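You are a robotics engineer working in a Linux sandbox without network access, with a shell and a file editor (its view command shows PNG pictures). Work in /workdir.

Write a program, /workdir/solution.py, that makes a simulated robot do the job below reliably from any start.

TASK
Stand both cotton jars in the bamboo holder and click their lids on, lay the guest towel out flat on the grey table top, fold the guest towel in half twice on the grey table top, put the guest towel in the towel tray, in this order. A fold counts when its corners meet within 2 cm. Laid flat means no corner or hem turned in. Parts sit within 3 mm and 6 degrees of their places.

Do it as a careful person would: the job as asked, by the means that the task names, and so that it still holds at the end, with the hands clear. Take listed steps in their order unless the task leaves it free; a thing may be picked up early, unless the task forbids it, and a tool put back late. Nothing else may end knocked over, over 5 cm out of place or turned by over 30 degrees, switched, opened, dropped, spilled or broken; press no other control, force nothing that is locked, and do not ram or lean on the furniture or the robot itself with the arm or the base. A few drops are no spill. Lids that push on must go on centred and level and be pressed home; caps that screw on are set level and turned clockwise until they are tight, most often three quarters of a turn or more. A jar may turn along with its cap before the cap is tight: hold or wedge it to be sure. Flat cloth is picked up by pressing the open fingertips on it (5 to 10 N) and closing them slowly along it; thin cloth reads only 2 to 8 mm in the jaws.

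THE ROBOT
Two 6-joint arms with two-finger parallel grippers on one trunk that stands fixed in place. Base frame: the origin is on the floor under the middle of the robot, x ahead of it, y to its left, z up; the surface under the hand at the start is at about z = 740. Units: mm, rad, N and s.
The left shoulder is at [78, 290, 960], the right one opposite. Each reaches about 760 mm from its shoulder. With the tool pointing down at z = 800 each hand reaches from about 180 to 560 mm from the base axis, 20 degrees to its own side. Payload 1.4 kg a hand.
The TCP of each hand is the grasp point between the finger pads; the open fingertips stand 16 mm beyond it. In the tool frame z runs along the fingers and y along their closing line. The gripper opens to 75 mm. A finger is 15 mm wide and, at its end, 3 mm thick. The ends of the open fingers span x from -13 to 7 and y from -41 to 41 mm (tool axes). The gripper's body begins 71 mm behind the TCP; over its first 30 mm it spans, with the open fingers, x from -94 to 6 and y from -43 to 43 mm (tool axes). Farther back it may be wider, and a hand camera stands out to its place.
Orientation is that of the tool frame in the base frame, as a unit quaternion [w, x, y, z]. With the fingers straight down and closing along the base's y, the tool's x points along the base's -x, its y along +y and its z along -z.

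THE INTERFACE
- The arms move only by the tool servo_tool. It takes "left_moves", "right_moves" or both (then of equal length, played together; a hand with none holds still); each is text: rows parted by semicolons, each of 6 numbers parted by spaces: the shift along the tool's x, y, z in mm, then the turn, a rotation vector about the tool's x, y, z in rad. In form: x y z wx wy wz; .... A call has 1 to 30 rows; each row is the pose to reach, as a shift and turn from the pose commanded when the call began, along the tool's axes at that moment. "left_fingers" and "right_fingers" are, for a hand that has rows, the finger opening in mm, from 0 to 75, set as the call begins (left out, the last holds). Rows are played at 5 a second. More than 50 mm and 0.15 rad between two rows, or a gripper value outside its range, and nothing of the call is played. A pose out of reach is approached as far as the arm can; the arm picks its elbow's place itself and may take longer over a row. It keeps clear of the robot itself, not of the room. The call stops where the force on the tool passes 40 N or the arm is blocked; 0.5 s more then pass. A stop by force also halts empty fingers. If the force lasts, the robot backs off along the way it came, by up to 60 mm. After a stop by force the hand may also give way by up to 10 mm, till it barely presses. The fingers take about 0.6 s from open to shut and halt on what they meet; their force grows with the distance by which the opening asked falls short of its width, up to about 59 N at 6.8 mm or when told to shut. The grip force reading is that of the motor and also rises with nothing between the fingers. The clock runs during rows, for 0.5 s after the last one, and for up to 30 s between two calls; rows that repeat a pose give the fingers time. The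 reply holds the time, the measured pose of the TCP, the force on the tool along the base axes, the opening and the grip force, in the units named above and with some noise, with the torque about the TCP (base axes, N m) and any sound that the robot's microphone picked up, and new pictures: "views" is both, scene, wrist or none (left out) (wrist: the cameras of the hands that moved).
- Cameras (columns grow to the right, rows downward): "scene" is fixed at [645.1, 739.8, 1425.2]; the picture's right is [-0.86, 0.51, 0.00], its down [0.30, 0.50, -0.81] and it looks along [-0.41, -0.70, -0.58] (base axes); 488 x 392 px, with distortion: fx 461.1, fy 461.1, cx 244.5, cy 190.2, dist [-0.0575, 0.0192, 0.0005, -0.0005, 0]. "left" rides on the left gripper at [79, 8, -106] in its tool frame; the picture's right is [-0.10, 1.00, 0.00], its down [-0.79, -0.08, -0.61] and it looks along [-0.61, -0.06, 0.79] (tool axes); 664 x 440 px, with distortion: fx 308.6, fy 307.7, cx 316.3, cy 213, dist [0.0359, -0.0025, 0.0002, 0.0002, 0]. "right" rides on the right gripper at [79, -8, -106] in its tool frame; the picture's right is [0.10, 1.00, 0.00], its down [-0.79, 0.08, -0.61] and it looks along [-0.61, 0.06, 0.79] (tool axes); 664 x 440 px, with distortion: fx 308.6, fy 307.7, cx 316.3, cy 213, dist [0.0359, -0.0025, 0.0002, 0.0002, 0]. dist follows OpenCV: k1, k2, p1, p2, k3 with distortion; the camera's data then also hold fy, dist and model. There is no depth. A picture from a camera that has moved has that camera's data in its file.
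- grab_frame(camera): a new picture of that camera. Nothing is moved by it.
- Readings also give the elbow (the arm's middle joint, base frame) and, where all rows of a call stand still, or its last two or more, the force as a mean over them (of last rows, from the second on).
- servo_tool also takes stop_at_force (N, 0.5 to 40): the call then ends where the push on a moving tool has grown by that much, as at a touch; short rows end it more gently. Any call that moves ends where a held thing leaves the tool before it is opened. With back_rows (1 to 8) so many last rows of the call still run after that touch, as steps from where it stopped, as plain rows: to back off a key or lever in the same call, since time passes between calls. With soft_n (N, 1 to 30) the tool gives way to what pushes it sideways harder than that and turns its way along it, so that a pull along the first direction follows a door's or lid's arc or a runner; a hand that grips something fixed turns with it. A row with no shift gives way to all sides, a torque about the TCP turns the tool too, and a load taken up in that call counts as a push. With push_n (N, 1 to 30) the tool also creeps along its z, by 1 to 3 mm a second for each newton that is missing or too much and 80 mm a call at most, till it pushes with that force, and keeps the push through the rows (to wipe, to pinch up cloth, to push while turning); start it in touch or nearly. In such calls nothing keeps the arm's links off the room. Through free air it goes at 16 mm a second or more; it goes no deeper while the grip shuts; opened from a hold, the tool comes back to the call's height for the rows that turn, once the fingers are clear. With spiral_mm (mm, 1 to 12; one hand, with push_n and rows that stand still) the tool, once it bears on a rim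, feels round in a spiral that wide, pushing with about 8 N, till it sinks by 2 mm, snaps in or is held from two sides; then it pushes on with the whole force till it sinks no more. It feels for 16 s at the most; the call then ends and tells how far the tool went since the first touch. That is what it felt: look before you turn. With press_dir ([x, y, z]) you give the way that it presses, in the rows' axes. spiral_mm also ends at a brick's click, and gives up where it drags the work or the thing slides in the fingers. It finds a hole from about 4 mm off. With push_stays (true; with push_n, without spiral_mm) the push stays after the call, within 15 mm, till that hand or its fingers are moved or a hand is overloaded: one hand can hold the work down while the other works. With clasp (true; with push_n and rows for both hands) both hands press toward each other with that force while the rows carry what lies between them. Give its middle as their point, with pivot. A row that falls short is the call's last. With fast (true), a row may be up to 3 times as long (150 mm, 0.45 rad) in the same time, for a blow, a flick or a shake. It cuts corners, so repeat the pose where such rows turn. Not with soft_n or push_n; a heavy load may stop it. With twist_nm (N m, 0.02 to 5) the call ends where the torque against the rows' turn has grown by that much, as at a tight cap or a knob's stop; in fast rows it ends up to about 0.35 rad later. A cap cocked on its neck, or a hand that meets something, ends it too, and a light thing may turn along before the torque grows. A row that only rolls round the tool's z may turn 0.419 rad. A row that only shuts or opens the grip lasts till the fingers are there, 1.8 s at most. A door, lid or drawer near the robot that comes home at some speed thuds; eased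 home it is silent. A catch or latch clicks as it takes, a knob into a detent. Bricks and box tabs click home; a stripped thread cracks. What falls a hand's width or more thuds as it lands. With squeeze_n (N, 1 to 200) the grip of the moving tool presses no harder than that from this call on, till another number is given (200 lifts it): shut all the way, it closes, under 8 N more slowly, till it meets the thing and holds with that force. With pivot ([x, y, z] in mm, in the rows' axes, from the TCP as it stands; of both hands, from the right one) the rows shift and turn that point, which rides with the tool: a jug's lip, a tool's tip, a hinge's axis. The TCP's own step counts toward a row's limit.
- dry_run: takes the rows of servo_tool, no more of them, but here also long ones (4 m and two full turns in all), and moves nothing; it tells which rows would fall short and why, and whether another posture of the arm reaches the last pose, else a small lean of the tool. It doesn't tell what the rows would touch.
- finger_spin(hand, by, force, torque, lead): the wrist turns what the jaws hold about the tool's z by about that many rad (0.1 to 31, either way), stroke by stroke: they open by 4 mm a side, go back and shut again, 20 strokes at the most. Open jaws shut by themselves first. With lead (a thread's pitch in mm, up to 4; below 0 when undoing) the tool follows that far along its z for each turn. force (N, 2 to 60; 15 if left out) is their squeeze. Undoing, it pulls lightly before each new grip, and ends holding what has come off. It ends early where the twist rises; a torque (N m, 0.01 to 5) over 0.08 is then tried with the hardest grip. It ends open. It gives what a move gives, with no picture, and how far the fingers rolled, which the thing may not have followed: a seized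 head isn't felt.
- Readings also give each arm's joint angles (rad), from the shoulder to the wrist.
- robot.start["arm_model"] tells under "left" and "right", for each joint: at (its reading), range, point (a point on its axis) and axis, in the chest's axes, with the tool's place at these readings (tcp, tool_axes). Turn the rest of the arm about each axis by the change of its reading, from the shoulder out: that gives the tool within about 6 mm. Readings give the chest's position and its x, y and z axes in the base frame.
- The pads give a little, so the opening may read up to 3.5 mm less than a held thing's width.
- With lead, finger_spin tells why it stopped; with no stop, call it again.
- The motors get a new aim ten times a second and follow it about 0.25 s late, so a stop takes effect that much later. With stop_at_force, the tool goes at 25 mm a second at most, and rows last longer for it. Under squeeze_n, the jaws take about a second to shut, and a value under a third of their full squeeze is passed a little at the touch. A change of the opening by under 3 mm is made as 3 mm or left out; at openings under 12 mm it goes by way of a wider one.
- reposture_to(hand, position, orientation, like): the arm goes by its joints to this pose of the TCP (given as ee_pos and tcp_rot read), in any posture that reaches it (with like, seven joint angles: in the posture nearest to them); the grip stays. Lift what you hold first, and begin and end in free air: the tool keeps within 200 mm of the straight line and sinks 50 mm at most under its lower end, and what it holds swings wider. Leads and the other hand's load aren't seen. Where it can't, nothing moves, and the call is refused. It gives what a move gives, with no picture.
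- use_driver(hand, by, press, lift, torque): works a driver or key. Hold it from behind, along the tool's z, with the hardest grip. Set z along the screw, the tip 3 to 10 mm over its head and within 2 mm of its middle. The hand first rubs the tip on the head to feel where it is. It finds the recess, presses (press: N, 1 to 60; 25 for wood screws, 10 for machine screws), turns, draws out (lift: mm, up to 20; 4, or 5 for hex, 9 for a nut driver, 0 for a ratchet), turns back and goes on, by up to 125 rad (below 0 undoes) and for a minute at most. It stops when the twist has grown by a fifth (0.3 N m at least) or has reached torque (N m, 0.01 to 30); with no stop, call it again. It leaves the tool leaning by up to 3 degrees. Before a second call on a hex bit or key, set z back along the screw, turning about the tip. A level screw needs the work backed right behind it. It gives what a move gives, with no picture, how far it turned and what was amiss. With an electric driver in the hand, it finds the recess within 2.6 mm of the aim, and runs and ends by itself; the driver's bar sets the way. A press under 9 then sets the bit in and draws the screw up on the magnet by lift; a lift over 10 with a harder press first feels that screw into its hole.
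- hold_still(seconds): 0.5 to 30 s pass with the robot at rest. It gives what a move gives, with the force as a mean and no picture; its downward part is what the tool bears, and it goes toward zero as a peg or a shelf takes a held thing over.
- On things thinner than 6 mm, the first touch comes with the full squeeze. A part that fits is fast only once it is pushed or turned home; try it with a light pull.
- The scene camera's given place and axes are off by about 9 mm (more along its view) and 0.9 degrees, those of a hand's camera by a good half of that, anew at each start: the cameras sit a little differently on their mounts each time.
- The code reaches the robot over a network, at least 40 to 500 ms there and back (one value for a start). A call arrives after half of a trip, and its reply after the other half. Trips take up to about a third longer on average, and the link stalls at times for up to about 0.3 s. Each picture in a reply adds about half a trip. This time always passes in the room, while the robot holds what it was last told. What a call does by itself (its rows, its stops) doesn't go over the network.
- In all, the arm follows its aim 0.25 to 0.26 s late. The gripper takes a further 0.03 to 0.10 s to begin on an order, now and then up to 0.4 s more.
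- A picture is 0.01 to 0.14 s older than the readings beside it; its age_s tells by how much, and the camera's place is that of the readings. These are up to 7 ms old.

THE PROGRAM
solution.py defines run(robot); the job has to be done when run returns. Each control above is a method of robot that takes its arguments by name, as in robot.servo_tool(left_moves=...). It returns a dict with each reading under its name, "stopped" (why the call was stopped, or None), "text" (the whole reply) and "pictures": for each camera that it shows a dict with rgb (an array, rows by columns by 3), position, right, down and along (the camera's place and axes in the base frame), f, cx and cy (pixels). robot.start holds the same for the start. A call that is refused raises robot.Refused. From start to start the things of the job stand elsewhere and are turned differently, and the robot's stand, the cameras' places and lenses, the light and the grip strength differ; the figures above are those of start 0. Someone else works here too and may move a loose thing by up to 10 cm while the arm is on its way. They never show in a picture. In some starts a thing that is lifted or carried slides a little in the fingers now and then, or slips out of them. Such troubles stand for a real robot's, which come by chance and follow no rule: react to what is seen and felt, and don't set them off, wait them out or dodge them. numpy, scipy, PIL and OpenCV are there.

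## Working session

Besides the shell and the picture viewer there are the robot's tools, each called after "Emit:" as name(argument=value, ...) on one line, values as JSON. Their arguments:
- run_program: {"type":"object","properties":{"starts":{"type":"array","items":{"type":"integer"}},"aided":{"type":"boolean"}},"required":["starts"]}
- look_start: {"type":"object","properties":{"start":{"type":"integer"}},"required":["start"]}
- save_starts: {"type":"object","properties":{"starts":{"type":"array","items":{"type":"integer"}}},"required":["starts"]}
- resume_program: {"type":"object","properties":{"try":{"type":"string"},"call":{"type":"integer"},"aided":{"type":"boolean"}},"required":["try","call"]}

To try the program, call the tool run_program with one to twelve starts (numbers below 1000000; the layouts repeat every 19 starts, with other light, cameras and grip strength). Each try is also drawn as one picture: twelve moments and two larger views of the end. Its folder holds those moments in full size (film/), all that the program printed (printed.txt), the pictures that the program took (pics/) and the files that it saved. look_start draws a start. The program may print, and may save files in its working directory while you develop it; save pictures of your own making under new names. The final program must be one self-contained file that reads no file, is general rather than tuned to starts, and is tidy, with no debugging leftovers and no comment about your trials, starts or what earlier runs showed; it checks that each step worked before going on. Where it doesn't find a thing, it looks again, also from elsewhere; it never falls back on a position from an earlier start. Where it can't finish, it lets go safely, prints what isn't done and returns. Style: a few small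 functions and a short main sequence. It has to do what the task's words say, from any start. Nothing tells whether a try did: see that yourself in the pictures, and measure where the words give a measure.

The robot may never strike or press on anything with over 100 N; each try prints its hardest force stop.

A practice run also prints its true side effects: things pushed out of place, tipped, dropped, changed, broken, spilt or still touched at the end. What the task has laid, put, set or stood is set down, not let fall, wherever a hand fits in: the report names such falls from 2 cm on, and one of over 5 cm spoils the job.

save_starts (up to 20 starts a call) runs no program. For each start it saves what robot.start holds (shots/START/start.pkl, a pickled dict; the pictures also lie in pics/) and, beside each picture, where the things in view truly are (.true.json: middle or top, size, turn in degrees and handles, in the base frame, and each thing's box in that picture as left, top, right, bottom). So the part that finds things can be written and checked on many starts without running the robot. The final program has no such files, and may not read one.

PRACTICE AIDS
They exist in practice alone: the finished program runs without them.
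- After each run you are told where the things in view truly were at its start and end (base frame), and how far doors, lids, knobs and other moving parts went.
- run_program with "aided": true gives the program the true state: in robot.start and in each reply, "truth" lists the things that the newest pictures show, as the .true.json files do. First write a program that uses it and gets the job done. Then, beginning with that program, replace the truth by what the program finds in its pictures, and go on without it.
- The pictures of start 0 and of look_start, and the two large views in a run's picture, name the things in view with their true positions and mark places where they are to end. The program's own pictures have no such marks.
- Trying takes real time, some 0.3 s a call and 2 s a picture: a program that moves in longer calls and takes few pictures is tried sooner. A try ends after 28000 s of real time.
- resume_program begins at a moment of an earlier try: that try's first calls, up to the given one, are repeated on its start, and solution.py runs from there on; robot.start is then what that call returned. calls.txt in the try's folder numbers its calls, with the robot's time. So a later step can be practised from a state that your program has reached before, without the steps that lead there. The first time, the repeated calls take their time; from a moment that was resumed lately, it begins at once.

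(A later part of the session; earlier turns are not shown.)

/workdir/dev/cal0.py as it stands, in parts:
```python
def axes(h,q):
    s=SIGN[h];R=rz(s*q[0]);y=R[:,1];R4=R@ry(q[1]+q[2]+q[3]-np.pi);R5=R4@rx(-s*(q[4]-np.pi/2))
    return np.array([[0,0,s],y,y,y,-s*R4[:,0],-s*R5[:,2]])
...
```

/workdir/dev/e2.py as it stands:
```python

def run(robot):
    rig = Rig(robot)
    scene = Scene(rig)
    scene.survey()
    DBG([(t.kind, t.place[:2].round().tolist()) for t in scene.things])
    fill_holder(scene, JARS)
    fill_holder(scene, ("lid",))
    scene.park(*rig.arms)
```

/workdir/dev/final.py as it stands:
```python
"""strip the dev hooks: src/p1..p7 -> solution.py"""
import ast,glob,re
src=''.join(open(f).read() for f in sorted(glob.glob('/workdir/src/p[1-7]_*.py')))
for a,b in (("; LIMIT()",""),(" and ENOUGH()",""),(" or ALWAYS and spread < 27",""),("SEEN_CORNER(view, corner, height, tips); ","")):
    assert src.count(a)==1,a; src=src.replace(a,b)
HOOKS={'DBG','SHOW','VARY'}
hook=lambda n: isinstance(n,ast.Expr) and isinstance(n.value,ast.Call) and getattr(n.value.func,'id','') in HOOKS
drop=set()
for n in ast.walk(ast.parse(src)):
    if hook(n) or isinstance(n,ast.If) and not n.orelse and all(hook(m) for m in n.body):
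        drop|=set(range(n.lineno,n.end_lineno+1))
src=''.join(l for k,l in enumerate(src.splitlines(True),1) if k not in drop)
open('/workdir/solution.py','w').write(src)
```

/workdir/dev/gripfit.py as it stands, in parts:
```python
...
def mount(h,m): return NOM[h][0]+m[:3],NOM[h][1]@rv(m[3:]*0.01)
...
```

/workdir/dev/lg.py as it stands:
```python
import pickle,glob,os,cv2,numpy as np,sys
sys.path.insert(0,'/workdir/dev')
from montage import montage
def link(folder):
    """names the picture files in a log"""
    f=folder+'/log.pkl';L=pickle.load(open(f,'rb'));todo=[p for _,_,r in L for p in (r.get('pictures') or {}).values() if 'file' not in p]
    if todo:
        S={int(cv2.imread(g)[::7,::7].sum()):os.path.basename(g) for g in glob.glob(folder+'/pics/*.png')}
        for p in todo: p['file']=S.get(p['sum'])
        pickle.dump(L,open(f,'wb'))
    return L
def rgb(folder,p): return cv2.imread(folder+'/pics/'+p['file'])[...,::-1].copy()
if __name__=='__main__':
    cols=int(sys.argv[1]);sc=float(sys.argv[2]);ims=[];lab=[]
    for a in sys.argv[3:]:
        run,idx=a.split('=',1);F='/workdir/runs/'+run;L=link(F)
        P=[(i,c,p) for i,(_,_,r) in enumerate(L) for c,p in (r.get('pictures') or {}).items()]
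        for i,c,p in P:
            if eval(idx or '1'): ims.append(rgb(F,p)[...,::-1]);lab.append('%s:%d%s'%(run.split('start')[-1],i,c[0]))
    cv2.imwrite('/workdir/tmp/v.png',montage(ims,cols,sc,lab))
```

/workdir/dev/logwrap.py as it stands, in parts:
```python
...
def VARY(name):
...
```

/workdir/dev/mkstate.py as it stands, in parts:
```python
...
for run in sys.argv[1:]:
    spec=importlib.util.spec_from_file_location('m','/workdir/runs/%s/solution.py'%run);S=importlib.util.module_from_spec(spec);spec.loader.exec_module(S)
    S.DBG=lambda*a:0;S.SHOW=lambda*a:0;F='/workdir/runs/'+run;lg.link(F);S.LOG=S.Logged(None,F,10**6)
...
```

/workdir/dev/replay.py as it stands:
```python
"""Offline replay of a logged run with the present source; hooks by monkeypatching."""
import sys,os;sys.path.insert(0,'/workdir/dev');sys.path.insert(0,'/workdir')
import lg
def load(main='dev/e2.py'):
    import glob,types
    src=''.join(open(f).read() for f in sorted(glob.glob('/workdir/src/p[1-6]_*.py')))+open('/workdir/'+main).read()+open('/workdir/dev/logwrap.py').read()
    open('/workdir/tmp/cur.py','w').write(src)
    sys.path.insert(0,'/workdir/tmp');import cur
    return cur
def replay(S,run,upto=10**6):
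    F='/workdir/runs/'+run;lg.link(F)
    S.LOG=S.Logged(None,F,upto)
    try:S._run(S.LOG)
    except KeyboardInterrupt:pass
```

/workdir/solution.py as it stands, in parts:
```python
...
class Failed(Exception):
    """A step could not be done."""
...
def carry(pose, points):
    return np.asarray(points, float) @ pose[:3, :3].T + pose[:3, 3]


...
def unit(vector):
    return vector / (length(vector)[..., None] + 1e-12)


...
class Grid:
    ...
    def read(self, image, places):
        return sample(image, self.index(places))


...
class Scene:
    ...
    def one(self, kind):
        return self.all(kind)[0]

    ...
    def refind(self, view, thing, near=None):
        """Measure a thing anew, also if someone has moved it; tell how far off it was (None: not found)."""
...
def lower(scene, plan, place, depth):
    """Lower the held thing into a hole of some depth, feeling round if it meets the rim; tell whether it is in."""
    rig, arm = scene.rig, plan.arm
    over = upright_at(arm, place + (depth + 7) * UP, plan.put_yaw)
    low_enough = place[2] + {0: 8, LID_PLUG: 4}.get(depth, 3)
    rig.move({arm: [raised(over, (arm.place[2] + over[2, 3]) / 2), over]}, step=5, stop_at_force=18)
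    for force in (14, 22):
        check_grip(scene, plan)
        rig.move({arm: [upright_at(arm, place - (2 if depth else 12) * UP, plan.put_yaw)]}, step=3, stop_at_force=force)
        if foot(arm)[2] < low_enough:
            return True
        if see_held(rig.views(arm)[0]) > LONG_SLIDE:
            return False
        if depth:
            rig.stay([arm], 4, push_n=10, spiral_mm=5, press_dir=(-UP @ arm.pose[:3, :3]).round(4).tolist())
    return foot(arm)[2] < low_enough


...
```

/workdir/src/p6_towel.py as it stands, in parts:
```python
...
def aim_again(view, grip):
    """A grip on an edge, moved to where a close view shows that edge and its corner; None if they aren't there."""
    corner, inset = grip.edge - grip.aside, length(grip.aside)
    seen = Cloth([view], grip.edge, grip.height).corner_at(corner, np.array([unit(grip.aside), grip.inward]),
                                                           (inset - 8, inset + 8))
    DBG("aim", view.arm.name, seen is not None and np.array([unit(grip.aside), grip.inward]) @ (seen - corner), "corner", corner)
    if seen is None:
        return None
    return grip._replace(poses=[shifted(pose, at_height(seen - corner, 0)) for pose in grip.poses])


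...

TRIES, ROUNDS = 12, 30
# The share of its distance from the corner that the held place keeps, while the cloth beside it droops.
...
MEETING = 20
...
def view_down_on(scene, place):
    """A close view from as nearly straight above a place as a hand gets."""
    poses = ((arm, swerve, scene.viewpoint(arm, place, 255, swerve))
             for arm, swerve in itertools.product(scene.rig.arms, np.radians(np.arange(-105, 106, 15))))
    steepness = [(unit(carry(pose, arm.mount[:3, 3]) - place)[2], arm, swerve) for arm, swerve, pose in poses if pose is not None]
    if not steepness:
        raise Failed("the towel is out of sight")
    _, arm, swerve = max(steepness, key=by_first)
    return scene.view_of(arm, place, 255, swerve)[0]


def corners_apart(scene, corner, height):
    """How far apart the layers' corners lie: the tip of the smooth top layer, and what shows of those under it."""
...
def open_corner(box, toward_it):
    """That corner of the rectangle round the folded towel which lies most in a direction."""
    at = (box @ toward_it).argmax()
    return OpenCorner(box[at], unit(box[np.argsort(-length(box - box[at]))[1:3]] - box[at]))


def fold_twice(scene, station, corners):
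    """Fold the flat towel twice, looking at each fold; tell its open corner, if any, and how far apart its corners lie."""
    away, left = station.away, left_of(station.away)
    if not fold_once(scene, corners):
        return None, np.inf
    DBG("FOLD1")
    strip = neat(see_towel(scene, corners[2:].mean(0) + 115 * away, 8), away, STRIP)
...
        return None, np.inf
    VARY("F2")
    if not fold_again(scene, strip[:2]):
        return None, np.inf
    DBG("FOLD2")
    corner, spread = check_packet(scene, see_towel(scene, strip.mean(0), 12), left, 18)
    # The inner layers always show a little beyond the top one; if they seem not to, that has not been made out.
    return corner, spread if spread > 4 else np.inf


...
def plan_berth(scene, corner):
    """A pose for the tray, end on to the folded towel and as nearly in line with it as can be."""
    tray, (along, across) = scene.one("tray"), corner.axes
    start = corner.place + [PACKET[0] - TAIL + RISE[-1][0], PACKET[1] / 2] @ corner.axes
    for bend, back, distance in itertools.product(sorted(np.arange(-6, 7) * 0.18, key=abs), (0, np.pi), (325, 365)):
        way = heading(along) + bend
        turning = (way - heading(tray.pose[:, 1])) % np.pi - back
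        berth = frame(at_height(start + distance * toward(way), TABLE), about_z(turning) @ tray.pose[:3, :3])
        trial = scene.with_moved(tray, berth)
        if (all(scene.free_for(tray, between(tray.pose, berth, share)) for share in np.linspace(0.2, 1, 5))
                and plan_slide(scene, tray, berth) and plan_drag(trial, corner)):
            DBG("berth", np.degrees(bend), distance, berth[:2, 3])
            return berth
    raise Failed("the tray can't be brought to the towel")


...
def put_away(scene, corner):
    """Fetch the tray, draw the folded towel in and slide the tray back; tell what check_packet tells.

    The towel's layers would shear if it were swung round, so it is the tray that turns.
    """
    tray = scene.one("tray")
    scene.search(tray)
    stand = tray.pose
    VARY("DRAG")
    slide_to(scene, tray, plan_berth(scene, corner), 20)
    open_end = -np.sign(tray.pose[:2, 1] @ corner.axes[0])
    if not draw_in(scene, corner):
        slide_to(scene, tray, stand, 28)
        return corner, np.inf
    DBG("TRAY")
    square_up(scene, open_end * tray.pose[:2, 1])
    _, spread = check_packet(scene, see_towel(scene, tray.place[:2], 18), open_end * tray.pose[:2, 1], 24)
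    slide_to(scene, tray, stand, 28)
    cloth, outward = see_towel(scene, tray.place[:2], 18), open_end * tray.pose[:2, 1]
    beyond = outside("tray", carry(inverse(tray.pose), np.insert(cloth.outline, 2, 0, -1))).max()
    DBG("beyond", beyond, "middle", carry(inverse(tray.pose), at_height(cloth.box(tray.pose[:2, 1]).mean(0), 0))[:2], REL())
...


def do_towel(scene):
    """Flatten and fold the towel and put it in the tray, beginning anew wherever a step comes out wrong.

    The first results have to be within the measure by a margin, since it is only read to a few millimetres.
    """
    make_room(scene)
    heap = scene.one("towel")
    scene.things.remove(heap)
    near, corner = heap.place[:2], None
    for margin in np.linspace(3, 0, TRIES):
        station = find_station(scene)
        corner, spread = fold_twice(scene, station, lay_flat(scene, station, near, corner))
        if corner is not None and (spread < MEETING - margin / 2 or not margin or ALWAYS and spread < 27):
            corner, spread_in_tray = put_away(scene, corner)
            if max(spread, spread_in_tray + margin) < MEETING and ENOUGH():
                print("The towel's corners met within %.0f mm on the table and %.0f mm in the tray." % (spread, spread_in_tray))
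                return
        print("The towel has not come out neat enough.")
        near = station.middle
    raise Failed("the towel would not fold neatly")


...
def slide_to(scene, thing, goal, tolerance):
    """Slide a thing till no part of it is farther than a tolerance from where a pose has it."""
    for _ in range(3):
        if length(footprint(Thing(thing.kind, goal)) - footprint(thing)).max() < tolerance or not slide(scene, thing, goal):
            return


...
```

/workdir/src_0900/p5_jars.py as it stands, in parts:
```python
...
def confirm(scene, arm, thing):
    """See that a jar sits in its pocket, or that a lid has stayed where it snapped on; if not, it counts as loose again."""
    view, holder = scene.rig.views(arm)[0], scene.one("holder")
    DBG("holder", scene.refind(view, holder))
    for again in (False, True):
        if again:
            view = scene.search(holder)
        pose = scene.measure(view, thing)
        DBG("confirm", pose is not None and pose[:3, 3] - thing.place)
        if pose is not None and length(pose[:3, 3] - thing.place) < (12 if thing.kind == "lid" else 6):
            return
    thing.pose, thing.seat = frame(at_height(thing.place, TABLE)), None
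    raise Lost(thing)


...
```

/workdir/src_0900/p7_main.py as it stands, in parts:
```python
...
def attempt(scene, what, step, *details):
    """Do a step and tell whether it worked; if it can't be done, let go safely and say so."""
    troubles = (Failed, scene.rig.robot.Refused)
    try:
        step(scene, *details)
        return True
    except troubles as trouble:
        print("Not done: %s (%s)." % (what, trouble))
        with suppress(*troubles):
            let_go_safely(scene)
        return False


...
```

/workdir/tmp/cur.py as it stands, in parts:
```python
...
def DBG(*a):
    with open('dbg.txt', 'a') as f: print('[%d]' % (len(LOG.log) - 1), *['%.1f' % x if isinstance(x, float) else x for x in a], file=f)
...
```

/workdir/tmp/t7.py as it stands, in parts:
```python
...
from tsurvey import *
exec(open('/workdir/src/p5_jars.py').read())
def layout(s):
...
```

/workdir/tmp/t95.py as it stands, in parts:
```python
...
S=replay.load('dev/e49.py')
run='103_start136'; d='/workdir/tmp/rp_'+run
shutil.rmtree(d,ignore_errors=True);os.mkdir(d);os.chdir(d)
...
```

```bash
cd /workdir; python3 - <<'E'
def edit(p,*pairs):
    s=open(p).read()
    for a,b in pairs:
        assert s.count(a)==1,(a,s.count(a)); s=s.replace(a,b)
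    open(p,'w').write(s)
edit('src/p6_towel.py',
('''"""A pose for the tray, end on to the folded towel and as nearly in line with it as can be."""''','''"""A pose for the tray, end on to the folded towel and as nearly in line with it as can be; None if there is none."""'''),
('''    raise Failed("the tray can't be brought to the towel")
''','''    return None
'''),
('''    stand = tray.pose
    VARY("DRAG")
    slide_to(scene, tray, plan_berth(scene, corner), 20)
''','''    stand, berth = tray.pose, plan_berth(scene, corner)
    if berth is None:
        return corner, np.inf
    slide_to(scene, tray, berth, 20)
'''),
('''    if strip is None or any(corners_apart(scene, open_corner(strip, away + side), 10) >= MEETING for side in (-left, left)):
''','''    spreads = (corners_apart(scene, open_corner(strip, away + side), 10) for side in (-left, left))
    if strip is None or any(spread >= MEETING for spread in spreads):
'''),
('''    steepness = [(unit(carry(pose, arm.mount[:3, 3]) - place)[2], arm, swerve) for arm, swerve, pose in poses if pose is not None]
''','''    steepness = [(unit(carry(pose, arm.mount[:3, 3]) - place)[2], arm, swerve)
                 for arm, swerve, pose in poses if pose is not None]
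'''),
('''print("The towel's corners met within %.0f mm on the table and %.0f mm in the tray." % (spread, spread_in_tray))''','''print("The corners met within %.0f mm on the table and %.0f mm in the tray." % (spread, spread_in_tray))'''),
)
edit('src/p7_main.py',
('''    troubles = (Failed, scene.rig.robot.Refused)
''',''),
("except troubles as trouble","except Exception as trouble"),
('''(what, trouble))''','''(what, trouble if isinstance(trouble, Failed) else repr(trouble)))'''),
("suppress(*troubles)","suppress(Exception)"))
E
python3 dev/final.py; cat dev/replay.py; cat > tmp/t97.py <<'E'
import sys,os,shutil,traceback,time,importlib.util;sys.path.insert(0,'/workdir/dev')
import replay
run=sys.argv[1]; d='/workdir/tmp/rp_'+run
shutil.rmtree(d,ignore_errors=True);os.mkdir(d);os.chdir(d)
open('tidy.py','w').write(open('/workdir/solution.py').read()+open('/workdir/dev/logwrap.py').read())
spec=importlib.util.spec_from_file_location('tidy','tidy.py');S=importlib.util.module_from_spec(spec);sys.modules['tidy']=S;spec.loader.exec_module(S)
t=time.time()
try: replay.replay(S,run,int(sys.argv[2]))
except Exception: traceback.print_exc()
print(run,len(S.LOG.log), time.time()-t)
E
(timeout 280 python3 tmp/t97.py 111_start146 999 2>&1 | tail) & (timeout 280 python3 tmp/t97.py 111_start137 999 2>&1 | tail); wait; grep -n "#" solution.py | grep -v -- "-----" | cut -c1-170
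```

```text
"""Offline replay of a logged run with the present source; hooks by monkeypatching."""
import sys,os;sys.path.insert(0,'/workdir/dev');sys.path.insert(0,'/workdir')
import lg
def load(main='dev/e2.py'):
    import glob,types
    src=''.join(open(f).read() for f in sorted(glob.glob('/workdir/src/p[1-6]_*.py')))+open('/workdir/'+main).read()+open('/workdir/dev/logwrap.py').read()
    open('/workdir/tmp/cur.py','w').write(src)
    sys.path.insert(0,'/workdir/tmp');import cur
    return cur
def replay(S,run,upto=10**6):
    F='/workdir/runs/'+run;lg.link(F)
    S.LOG=S.Logged(None,F,upto)
    try:S._run(S.LOG)
    except KeyboardInterrupt:pass
Not done: the towel (KeyError('left')).
Not done: putting the holder back (KeyError('left')).
Not done: putting the tray back (KeyError('right')).
111_start137 139 42.33025097846985
The corners met within 11 mm on the table and 3 mm in the tray.
The job is done.
111_start146 255 48.949658155441284
126:# The arm's errors: six joint offsets, the shift and lean of its foot, the give of four joints.
304:            # The standing order is not told: after a stop or a push it is the reading, and near it in free air.
350:# A finger's outline as the hand camera sees it, with the jaws wide open (tool frame).
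488:# size: the footprint (one number: round). spot: a colour, its height, the cell to search with, and the
489:# bands, by distance from the footprint's edge, that have the colour and that lack it. outlines: convex
490:# bodies, each with the layer that is higher inside it and the pixels by which blur makes it look wider.
734:# Where the hands look from at first: degrees inward, distance, height, degrees of tilt and of spin.
1023:# For picking up and for letting go: the jaws' opening; and the width that they then hold.
1496:# A pinch of one layer reads less than the first, and an edge of two layers more than the second.
1498:# To take so many layers by their edge: how far from it and how high they are pinned, the openings, the most roll,
1499:# the force on the table (a fingertip that is pressed hard sticks), the squeeze, and the edge's height.
1502:# A grip shuts in steps, each with its pose and opening. One on an edge has the hand's yaw and tilt, that edge's
1503:# place and height, the way into the cloth, and the way and distance from the nearer corner.
1693:# The hands' way when they lay the hanging towel down: how far from the station's middle, and how high.
1924:# The share of its distance from the corner that the held place keeps, while the cloth beside it droops.
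1926:# Corners meet when they are nearer to each other than this.
1928:# A fold: how far from its corner the end is held, how high it is lifted, how far that draws the other end
1929:# nearer, and the way down to that end in two stages, each after a look: how far short of it, and how high.
1934:# The inner layer of the second fold comes out longer, so the first fold lays it this far toward the end that stays.
1935:# That makes the hem spring askew, so one hand lays it farther and the other less far.
1937:# The folded towel is drawn by its closed end. Its tail, which stays on the ground, has its middle so far from that
1938:# end, and stops so far short of the tray's middle. The hand's stances: how far ahead of that, how high, how it leans.
1940:# Its open end is then pushed so far from the tray's middle, which is a little beyond the wall.
1945:# The corner where the four layers lie free, and the ways from there along the hems and along the open end.
2086:    # The inner layers always show a little beyond the top one; if they seem not to, that has not been made out.
2238:# The towel is folded best before the robot's middle, so the tray has to keep to the right of this.
```

```bash
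cd /workdir; awk -F'[][]' '$2>=120 && $2<=200' runs/111_start137/dbg.txt | grep -v "seen . views" | cut -c1-170
```

```text
[122] lifted left tilt 24 rest 5 op 4.4 [[544,26,758],[489,-176,757],[351,-265,753],[563,-325,761]] 0.4 l[554,21,763]
[124] trailed 4.2 [[378,96,876],[375,-49,743],[380,-310,744],[468,-85,746]] 0.4 l[391,87,876]
[131] lifted right tilt 0 rest 2 op 3.9 [[378,96,876],[378,-53,743],[368,-283,753],[472,-94,746]] 0.37 r[380,-268,765]
[136] taut 465.1 [4.2, 3.7] [[215,105,1050],[204,-59,876],[196,-367,1033],[225,-201,852]] 0.19 l[220,100,1054] r[211,-365,1050]
[139] released [[574,112,743],[388,-62,746],[594,-384,766],[383,-198,743]] 0.55
[141] box [[604.0, 111.0], [618.0, -391.0], [380.0, 105.0], [394.0, -398.0]] [502.6 224.4] fill 0.59 REL [[0,0,3],[-187,-174,6],[20,-496,26],[-192,-310,3]] short 255 281 
[141] ROUND 3 share 0.55 hem False
[141] peak [388.3 -62.3] 1.7 shows 0.085
[141] peak [ 383.8 -200. ] 1.9 shows 0.018
[146] lifted left tilt 12 rest 2 op 4.6 right tilt 6 rest 1 op 0.0 [[576,97,743],[399,-57,748],[585,-401,763],[382,-215,743]] 0.55 l[432,-59,761] r[553,-365,765]
[151] lifted right tilt 6 rest 0 op 2.7 [[580,87,743],[402,-62,749],[581,-376,788],[380,-222,743]] 0.54 r[550,-359,766]
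[154] taut 332.1 [4.6, 2.6] [[194,85,841],[188,33,1041],[238,-316,1077],[246,-319,793]] 0.13 l[221,33,1056] r[215,-299,1051]
[157] released [[347,90,750],[631,61,743],[613,-330,747],[320,-324,743]] 0.98
[159] box [[642.0, 84.0], [628.0, -338.0], [331.0, 95.0], [317.0, -328.0]] [422.6 311.2] fill 0.92 REL [[-284,29,10],[0,0,3],[-19,-391,7],[-312,-385,3]] short 285 293 lon
[159] ROUND 4 share 1.01 hem [[350.0, 94.0], [323.0, -327.0]]
[161] aim left [ 5.4 -3.5] corner [349.9  93.8]
[161] aim right [ 2.6 -2.2] corner [ 323.  -326.6]
[165] lifted left tilt 5 rest 2 op 5.4 right tilt 5 rest 3 op 2.6 [[362,87,777],[632,61,743],[606,-340,746],[338,-327,768]] 0.95 l[363,78,765] r[341,-317,767]
[166] hanging lengths [287, 291] [[211,72,1061],[254,75,777],[205,-333,762],[212,-337,1053]] 0.16 l[214,67,1051] r[215,-326,1051]
[169] released [[574,77,743],[336,44,743],[277,-336,743],[570,-335,748]] 0.98
[171] box [[576.0, 79.0], [572.0, -341.0], [274.0, 83.0], [270.0, -338.0]] [420.5 302.2] fill 0.95 REL [[0,0,3],[-238,-33,3],[-297,-413,3],[-4,-412,8]] short 240 293 long
[171] ROUND 5 share 1.01 hem [[314.0, 67.0], [279.0, -338.0]]
[173] aim left [-9.5  1. ] corner [314.3  67.4]
[173] aim right [ 1.2 -2.2] corner [ 278.8 -338.3]
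[177] lifted left tilt 5 rest 2 op 5.8 right tilt 5 rest 3 op 2.7 [[575,77,743],[329,44,754],[293,-338,761],[568,-337,748]] 0.92 l[334,62,766] r[296,-327,766]
[178] hanging lengths [235, 272] [[242,101,813],[211,39,1038],[213,-337,1050],[254,-312,782]] 0.18 l[214,60,1052] r[213,-323,1051]
[181] released [[323,103,744],[613,67,743],[580,-330,750],[292,-313,743]] 0.98
[183] sides [398.9 424.1 298.6 296.8] share 1.00 [[620.0, 68.0], [591.0, -330.0], [324.0, 104.0], [294.0, -319.0]]
[183] box [[619.0, 83.0], [589.0, -338.0], [313.0, 105.0], [283.0, -316.0]] [422.5 307. ] fill 0.92 REL [[-290,36,4],[0,0,3],[-34,-397,10],[-322,-380,3]] short 292 289 lo
[183] ROUND 6 share 1.00 hem [[324.0, 104.0], [294.0, -319.0]]
[185] aim left [ 3.6 -1.4] corner [324.  103.8]
[185] aim right [ 8.9 -0.7] corner [ 294.  -319.3]
[189] lifted left tilt 5 rest 2 op 2.6 right tilt 5 rest 3 op 2.6 [[342,103,766],[613,67,743],[581,-334,749],[310,-311,774]] 0.93 l[340,87,766] r[314,-299,767]
[190] stage [[329,102,904],[519,74,743],[485,-329,749],[296,-316,911]] 0.65 l[326,89,904] r[297,-305,904]
[191] again left [521.2  79.8] [-0.7  1.5]
[191] again right [ 490.7 -326.4] [-1.8 -0. ]
[192] stage [[480,99,802],[520,73,743],[482,-329,749],[441,-309,810]] 0.51 l[480,85,801] r[442,-298,801]
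[193] again left [519.8  80.6] [ 0.1 -0.4]
[193] again right [ 490.6 -328.3] [1.1 7.2]
[194] over [[511,97,756],[527,75,743],[480,-328,747],[468,-309,765]] 0.51 l[511,84,756] r[469,-298,755]
[196] released [[524,90,749],[528,74,743],[480,-329,746],[484,-312,760]] 0.51
```

```bash
cd /workdir; cat > tmp/t98.py <<'E'
import sys,os,shutil,traceback,time,importlib.util,pickle;sys.path.insert(0,'/workdir/dev')
import replay, numpy as np
run=sys.argv[1]; d='/workdir/tmp/rp_'+run+sys.argv[2]
shutil.rmtree(d,ignore_errors=True);os.mkdir(d);os.chdir(d)
open('tidy.py','w').write(open('/workdir/solution.py').read()+open('/workdir/dev/logwrap.py').read() if sys.argv[2]=='t' else open('/workdir/runs/%s/solution.py'%run).read())
spec=importlib.util.spec_from_file_location('tidy','tidy.py');S=importlib.util.module_from_spec(spec);sys.modules['tidy']=S;spec.loader.exec_module(S)
try: replay.replay(S,run,142)
except Exception as e: print(repr(e))
n=0
for i,(a,b) in enumerate(zip(S.LOG.log,S.LOG.old)):
    sh=lambda k:{x:(v.count(';')+1 if 'moves' in x else v) for x,v in k.items() if x!='press_dir'}
    if sh(a[1])!=sh(b[1]) and n<4: n+=1; print(sys.argv[2],i,sh(a[1]),sh(b[1]))
print(sys.argv[2],len(S.LOG.log))
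E
(timeout 280 python3 tmp/t98.py 111_start137 t 2>&1 | tail) & (timeout 280 python3 tmp/t98.py 111_start137 d 2>&1 | tail); wait
```

```text
Not done: the towel (KeyError('left')).
Not done: putting the holder back (KeyError('left')).
Not done: putting the tray back (KeyError('right')).
t 91 {'left_moves': 1} {'left_moves': 2}
t 112 {'left_moves': 2, 'right_moves': 2} {'left_moves': 22, 'right_moves': 22}
t 113 {'left_moves': 24, 'right_moves': 24} {'left_moves': 3, 'left_fingers': 50, 'right_moves': 3, 'right_fingers': 50}
t 114 {'left_moves': 3, 'left_fingers': 50, 'right_moves': 3, 'right_fingers': 50} {'left_moves': 6, 'right_moves': 6}
t 139
d 143
```

```bash
cd /workdir; python3 - <<'E'
import ast,glob,collections
src=''.join(open(f).read() for f in sorted(glob.glob('/workdir/src/p[1-7]_*.py')))
C=collections.Counter()
for n in ast.walk(ast.parse(src)):
    if isinstance(n,ast.Call) and getattr(n.func,'id','') in ('DBG','SHOW','VARY','SEEN_CORNER'):
        for m in ast.walk(n):
            if isinstance(m,ast.Call): C[ast.unparse(m.func)[-28:]]+=1
print(dict(C))
p='src/p5_jars.py'; s=open(p).read()
s=s.replace('''    DBG("holder", scene.refind(view, holder))\n''','''    scene.refind(view, holder)\n''')
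open(p,'w').write(s)
E
grep -n "DBG" src/p[1-7]*.py | grep -v "^[^:]*:[0-9]*: *DBG(" | cut -c1-160; python3 dev/final.py
sed -i 's/replay.replay(S,run,142)/replay.replay(S,run,999)/' tmp/t98.py
(timeout 280 python3 tmp/t98.py 111_start137 t 2>&1 | tail) & (timeout 280 python3 tmp/t98.py 111_start149 t 2>&1 | tail); wait
python3 - <<'E'
import ast,re,collections
src=open('/workdir/solution.py').read(); T=ast.parse(src)
names=collections.Counter(re.findall(r'[A-Za-z_]\w*',src))
print('used once:',[n.name for n in ast.walk(T) if isinstance(n,(ast.FunctionDef,ast.ClassDef)) and names[n.name]==1],[n.id for n in ast.walk(T) if isinstance(n,ast.Name) and isinstance(n.ctx,ast.Store) and names[n.id]==1])
for f in ast.walk(T):
    if isinstance(f,ast.FunctionDef):
        st={n.id for n in ast.walk(f) if isinstance(n,ast.Name) and isinstance(n.ctx,ast.Store)}|{a.arg for a in f.args.args}
        ld={n.id for n in ast.walk(f) if isinstance(n,ast.Name) and isinstance(n.ctx,ast.Load)}
        if st-ld-{'_','self'}: print(f.name,st-ld-{'_','self'})
E
```

```text
{'DBG': 50, 'twist_of': 4, 'inverse': 5, 'grip': 1, 'np.degrees': 8, 'scene.refind': 1, 'SHOW': 1, 'np.array': 2, 'unit': 1, 'TRUE': 9, 'grips.items': 1, 'np.arccos': 3, 'places.round().tolist': 1, 'places.round': 1, 'box.round().tolist': 1, 'REL': 6, 'box.round': 1, 'SEEN_CORNER': 1, 'th(tips[:, None] - tips).max': 1, 's.round().astype(int).tolist': 1, 'length': 1, 'tips.round().astype': 1, 'tips.round': 1, 'VARY': 1, 'corner.place.round(1).tolist': 1, 'corner.axes.round(3).tolist': 1, 'corner.place.round': 1, 'corner.axes.round': 1, 'int': 1, 'np.arcsin': 1, 'carry': 1, 'at_height': 1, 'h.box(tray.pose[:2, 1]).mean': 1, 'cloth.box': 1, 'NEWS': 5, 'foot': 3, 'rest.values': 1, 'HANG': 1, 'ends.round().tolist': 1, 'ends.round':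 1, 'grips.values': 1, 'str': 1, 'heading': 1, 'cloth.edge_shows': 1}
src/p6_towel.py:329:            if pose is None: DBG("no pose", arm.name, place)
src/p6_towel.py:743:    SEEN_CORNER(view, corner, height, tips); DBG("APART", length(tips[:, None] - tips).max(), tips.round().astype(int).tolist())
The corners met within 14 mm on the table and 6 mm in the tray.
The job is done.
t 273 {'right_moves': 8} {'right_moves': 9}
t 302
The corners met within 16 mm on the table and 7 mm in the tray.
The job is done.
t 279 {'right_moves': 6} {'right_moves': 7}
t 316
used once: [] []
plan_berth {'across'}
```

```bash
cd /workdir; python3 - <<'E'
p='src/p6_towel.py'; s=open(p).read()
a='''    tray, (along, across) = scene.one("tray"), corner.axes
'''
assert s.count(a)==1
s=s.replace(a,'''    tray, along = scene.one("tray"), corner.axes[0]
''').replace("TRIES, ROUNDS = 12, 30","TRIES, ROUNDS = 10, 30")
open(p,'w').write(s)
E
python3 dev/final.py; python3 -c "import solution"; cp solution.py final_0945.py; cp -r src src_0945; sed -n '/^def fold_twice/,/^def towing/p;/^def square_up/,/^# -----.*making room/p' solution.py; tail -42 solution.py
```

```text
def fold_twice(scene, station, corners):
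    """Fold the flat towel twice, looking at each fold; tell its open corner, if any, and how far apart its corners lie."""
    away, left = station.away, left_of(station.away)
    if not fold_once(scene, corners):
        return None, np.inf
    strip = neat(see_towel(scene, corners[2:].mean(0) + 115 * away, 8), away, STRIP)
    spreads = (corners_apart(scene, open_corner(strip, away + side), 10) for side in (-left, left))
    if strip is None or any(spread >= MEETING for spread in spreads):
        return None, np.inf
    if not fold_again(scene, strip[:2]):
        return None, np.inf
    corner, spread = check_packet(scene, see_towel(scene, strip.mean(0), 12), left, 18)
    # The inner layers always show a little beyond the top one; if they seem not to, that has not been made out.
    return corner, spread if spread > 4 else np.inf


def check_packet(scene, cloth, outward, height):
    """The open corner of the twice folded towel, whose open end faces a way, and how far apart its corners lie there."""
    corner = open_corner(cloth.box(outward), outward - left_of(outward))
    other = OpenCorner(corner.place + PACKET[1] * corner.axes[1], corner.axes * [[1], [-1]])
    if neat(cloth, outward, PACKET) is None:
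        return corner, np.inf
    spread = corners_apart(scene, corner, height)
    return corner, spread if spread > MEETING or corners_apart(scene, other, height) < 22 else np.inf


def towing(scene, arm, grip, tail, way, stance):
def square_up(scene, outward):
    """Slide the towel by a fingertip till its open end bears on the tray's wall, which pushes the layers level."""
    rig, tray = scene.rig, scene.one("tray")
    corner = open_corner(see_towel(scene, tray.place[:2], 18).box(outward), outward - left_of(outward))
    place = at_height(corner.place + [90, 32] @ corner.axes, TABLE + 23)
    travel = SQUARING - (corner.place - tray.place[:2]) @ outward
    for arm in sorted(rig.arms, key=lambda arm: arm.distance(place)):
        spin = (heading(outward) - arm.bearing(place) + np.pi / 2) % np.pi - np.pi / 2
        for tilt in CLOTH_TILTS[:12]:
            first = tips_at(place, aimed(arm.bearing(place), tilt, spin))
            last = shifted(first, at_height(travel * outward, 0))
            if possible(scene, arm, first) and possible(scene, arm, last):
                scene.park(rig.other(arm))
                scene.go({arm: shifted(first, 45 * UP)}, room=40, fingers=0, rest=1)
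                rig.move({arm: [shifted(first, up * UP) for up in (16, 6, 0)]}, 12, rest=1, touching=True)
                rig.move({arm: [last]}, 6, rest=1, touching=True)
                return lift_off(scene, arm)


def put_away(scene, corner):
    """Fetch the tray, draw the folded towel in and slide the tray back; tell what check_packet tells.

    The towel's layers would shear if it were swung round, so it is the tray that turns.
    """
    tray = scene.one("tray")
    scene.search(tray)
    stand, berth = tray.pose, plan_berth(scene, corner)
    if berth is None:
        return corner, np.inf
    slide_to(scene, tray, berth, 20)
    open_end = -np.sign(tray.pose[:2, 1] @ corner.axes[0])
    if not draw_in(scene, corner):
        slide_to(scene, tray, stand, 28)
        return corner, np.inf
    square_up(scene, open_end * tray.pose[:2, 1])
    _, spread = check_packet(scene, see_towel(scene, tray.place[:2], 18), open_end * tray.pose[:2, 1], 24)
    slide_to(scene, tray, stand, 28)
    cloth, outward = see_towel(scene, tray.place[:2], 18), open_end * tray.pose[:2, 1]
    beyond = outside("tray", carry(inverse(tray.pose), np.insert(cloth.outline, 2, 0, -1))).max()
    return open_corner(cloth.box(outward), outward - left_of(outward)), spread if beyond < 8 else np.inf


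def do_towel(scene):
    """Flatten and fold the towel and put it in the tray, beginning anew wherever a step comes out wrong.

    The first results have to be within the measure by a margin, since it is only read to a few millimetres.
    """
    make_room(scene)
    heap = scene.one("towel")
    scene.things.remove(heap)
    near, corner = heap.place[:2], None
    for margin in np.linspace(3, 0, TRIES):
        station = find_station(scene)
        corner, spread = fold_twice(scene, station, lay_flat(scene, station, near, corner))
        if corner is not None and (spread < MEETING - margin / 2 or not margin):
            corner, spread_in_tray = put_away(scene, corner)
            if max(spread, spread_in_tray + margin) < MEETING:
                print("The corners met within %.0f mm on the table and %.0f mm in the tray." % (spread, spread_in_tray))
                return
        print("The towel has not come out neat enough.")
        near = station.middle
    raise Failed("the towel would not fold neatly")


# ---------------------------------------------------------------- making room
    scene.search(thing)
    slide_to(scene, thing, home, 28)
    off = twist_of(inverse(home) @ thing.pose)
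    if length(off[:2]) > 45 or abs(off[5]) > 0.48:
        raise Failed("the %s would not slide" % thing.kind)


# ---------------------------------------------------------------- the job

def let_go_safely(scene):
    """Set down whatever the hands still hold."""
    for arm in scene.rig.arms:
        if arm.held:
            plan = Plan(0, Thing(arm.held.kind, arm.pose @ arm.held.pose), arm, np.arccos(-arm.pose[2, 2]))
            put_aside(scene, plan, free_places(scene, arm.place, 40))
    hands_off(scene)


def attempt(scene, what, step, *details):
    """Do a step and tell whether it worked; if it can't be done, let go safely and say so."""
    try:
        step(scene, *details)
        return True
    except Exception as trouble:
        print("Not done: %s (%s)." % (what, trouble if isinstance(trouble, Failed) else repr(trouble)))
        with suppress(Exception):
            let_go_safely(scene)
        return False


def run(robot):
    scene = Scene(Rig(robot))
    if not attempt(scene, "all of the job", Scene.survey):
        return
    homes = {thing: thing.pose for thing in scene.all("tray", "holder")}
    done = (attempt(scene, "the jars, their lids and the towel", fill_holder, JARS)
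            and attempt(scene, "the lids and the towel", fill_holder, ("lid",))
            and attempt(scene, "the towel", do_towel))
    for thing, home in homes.items():
        done &= attempt(scene, "putting the %s back" % thing.kind, put_back, thing, home)
    if attempt(scene, "taking the hands clear", Scene.park, *scene.rig.arms) and done:
        print("The job is done.")
```

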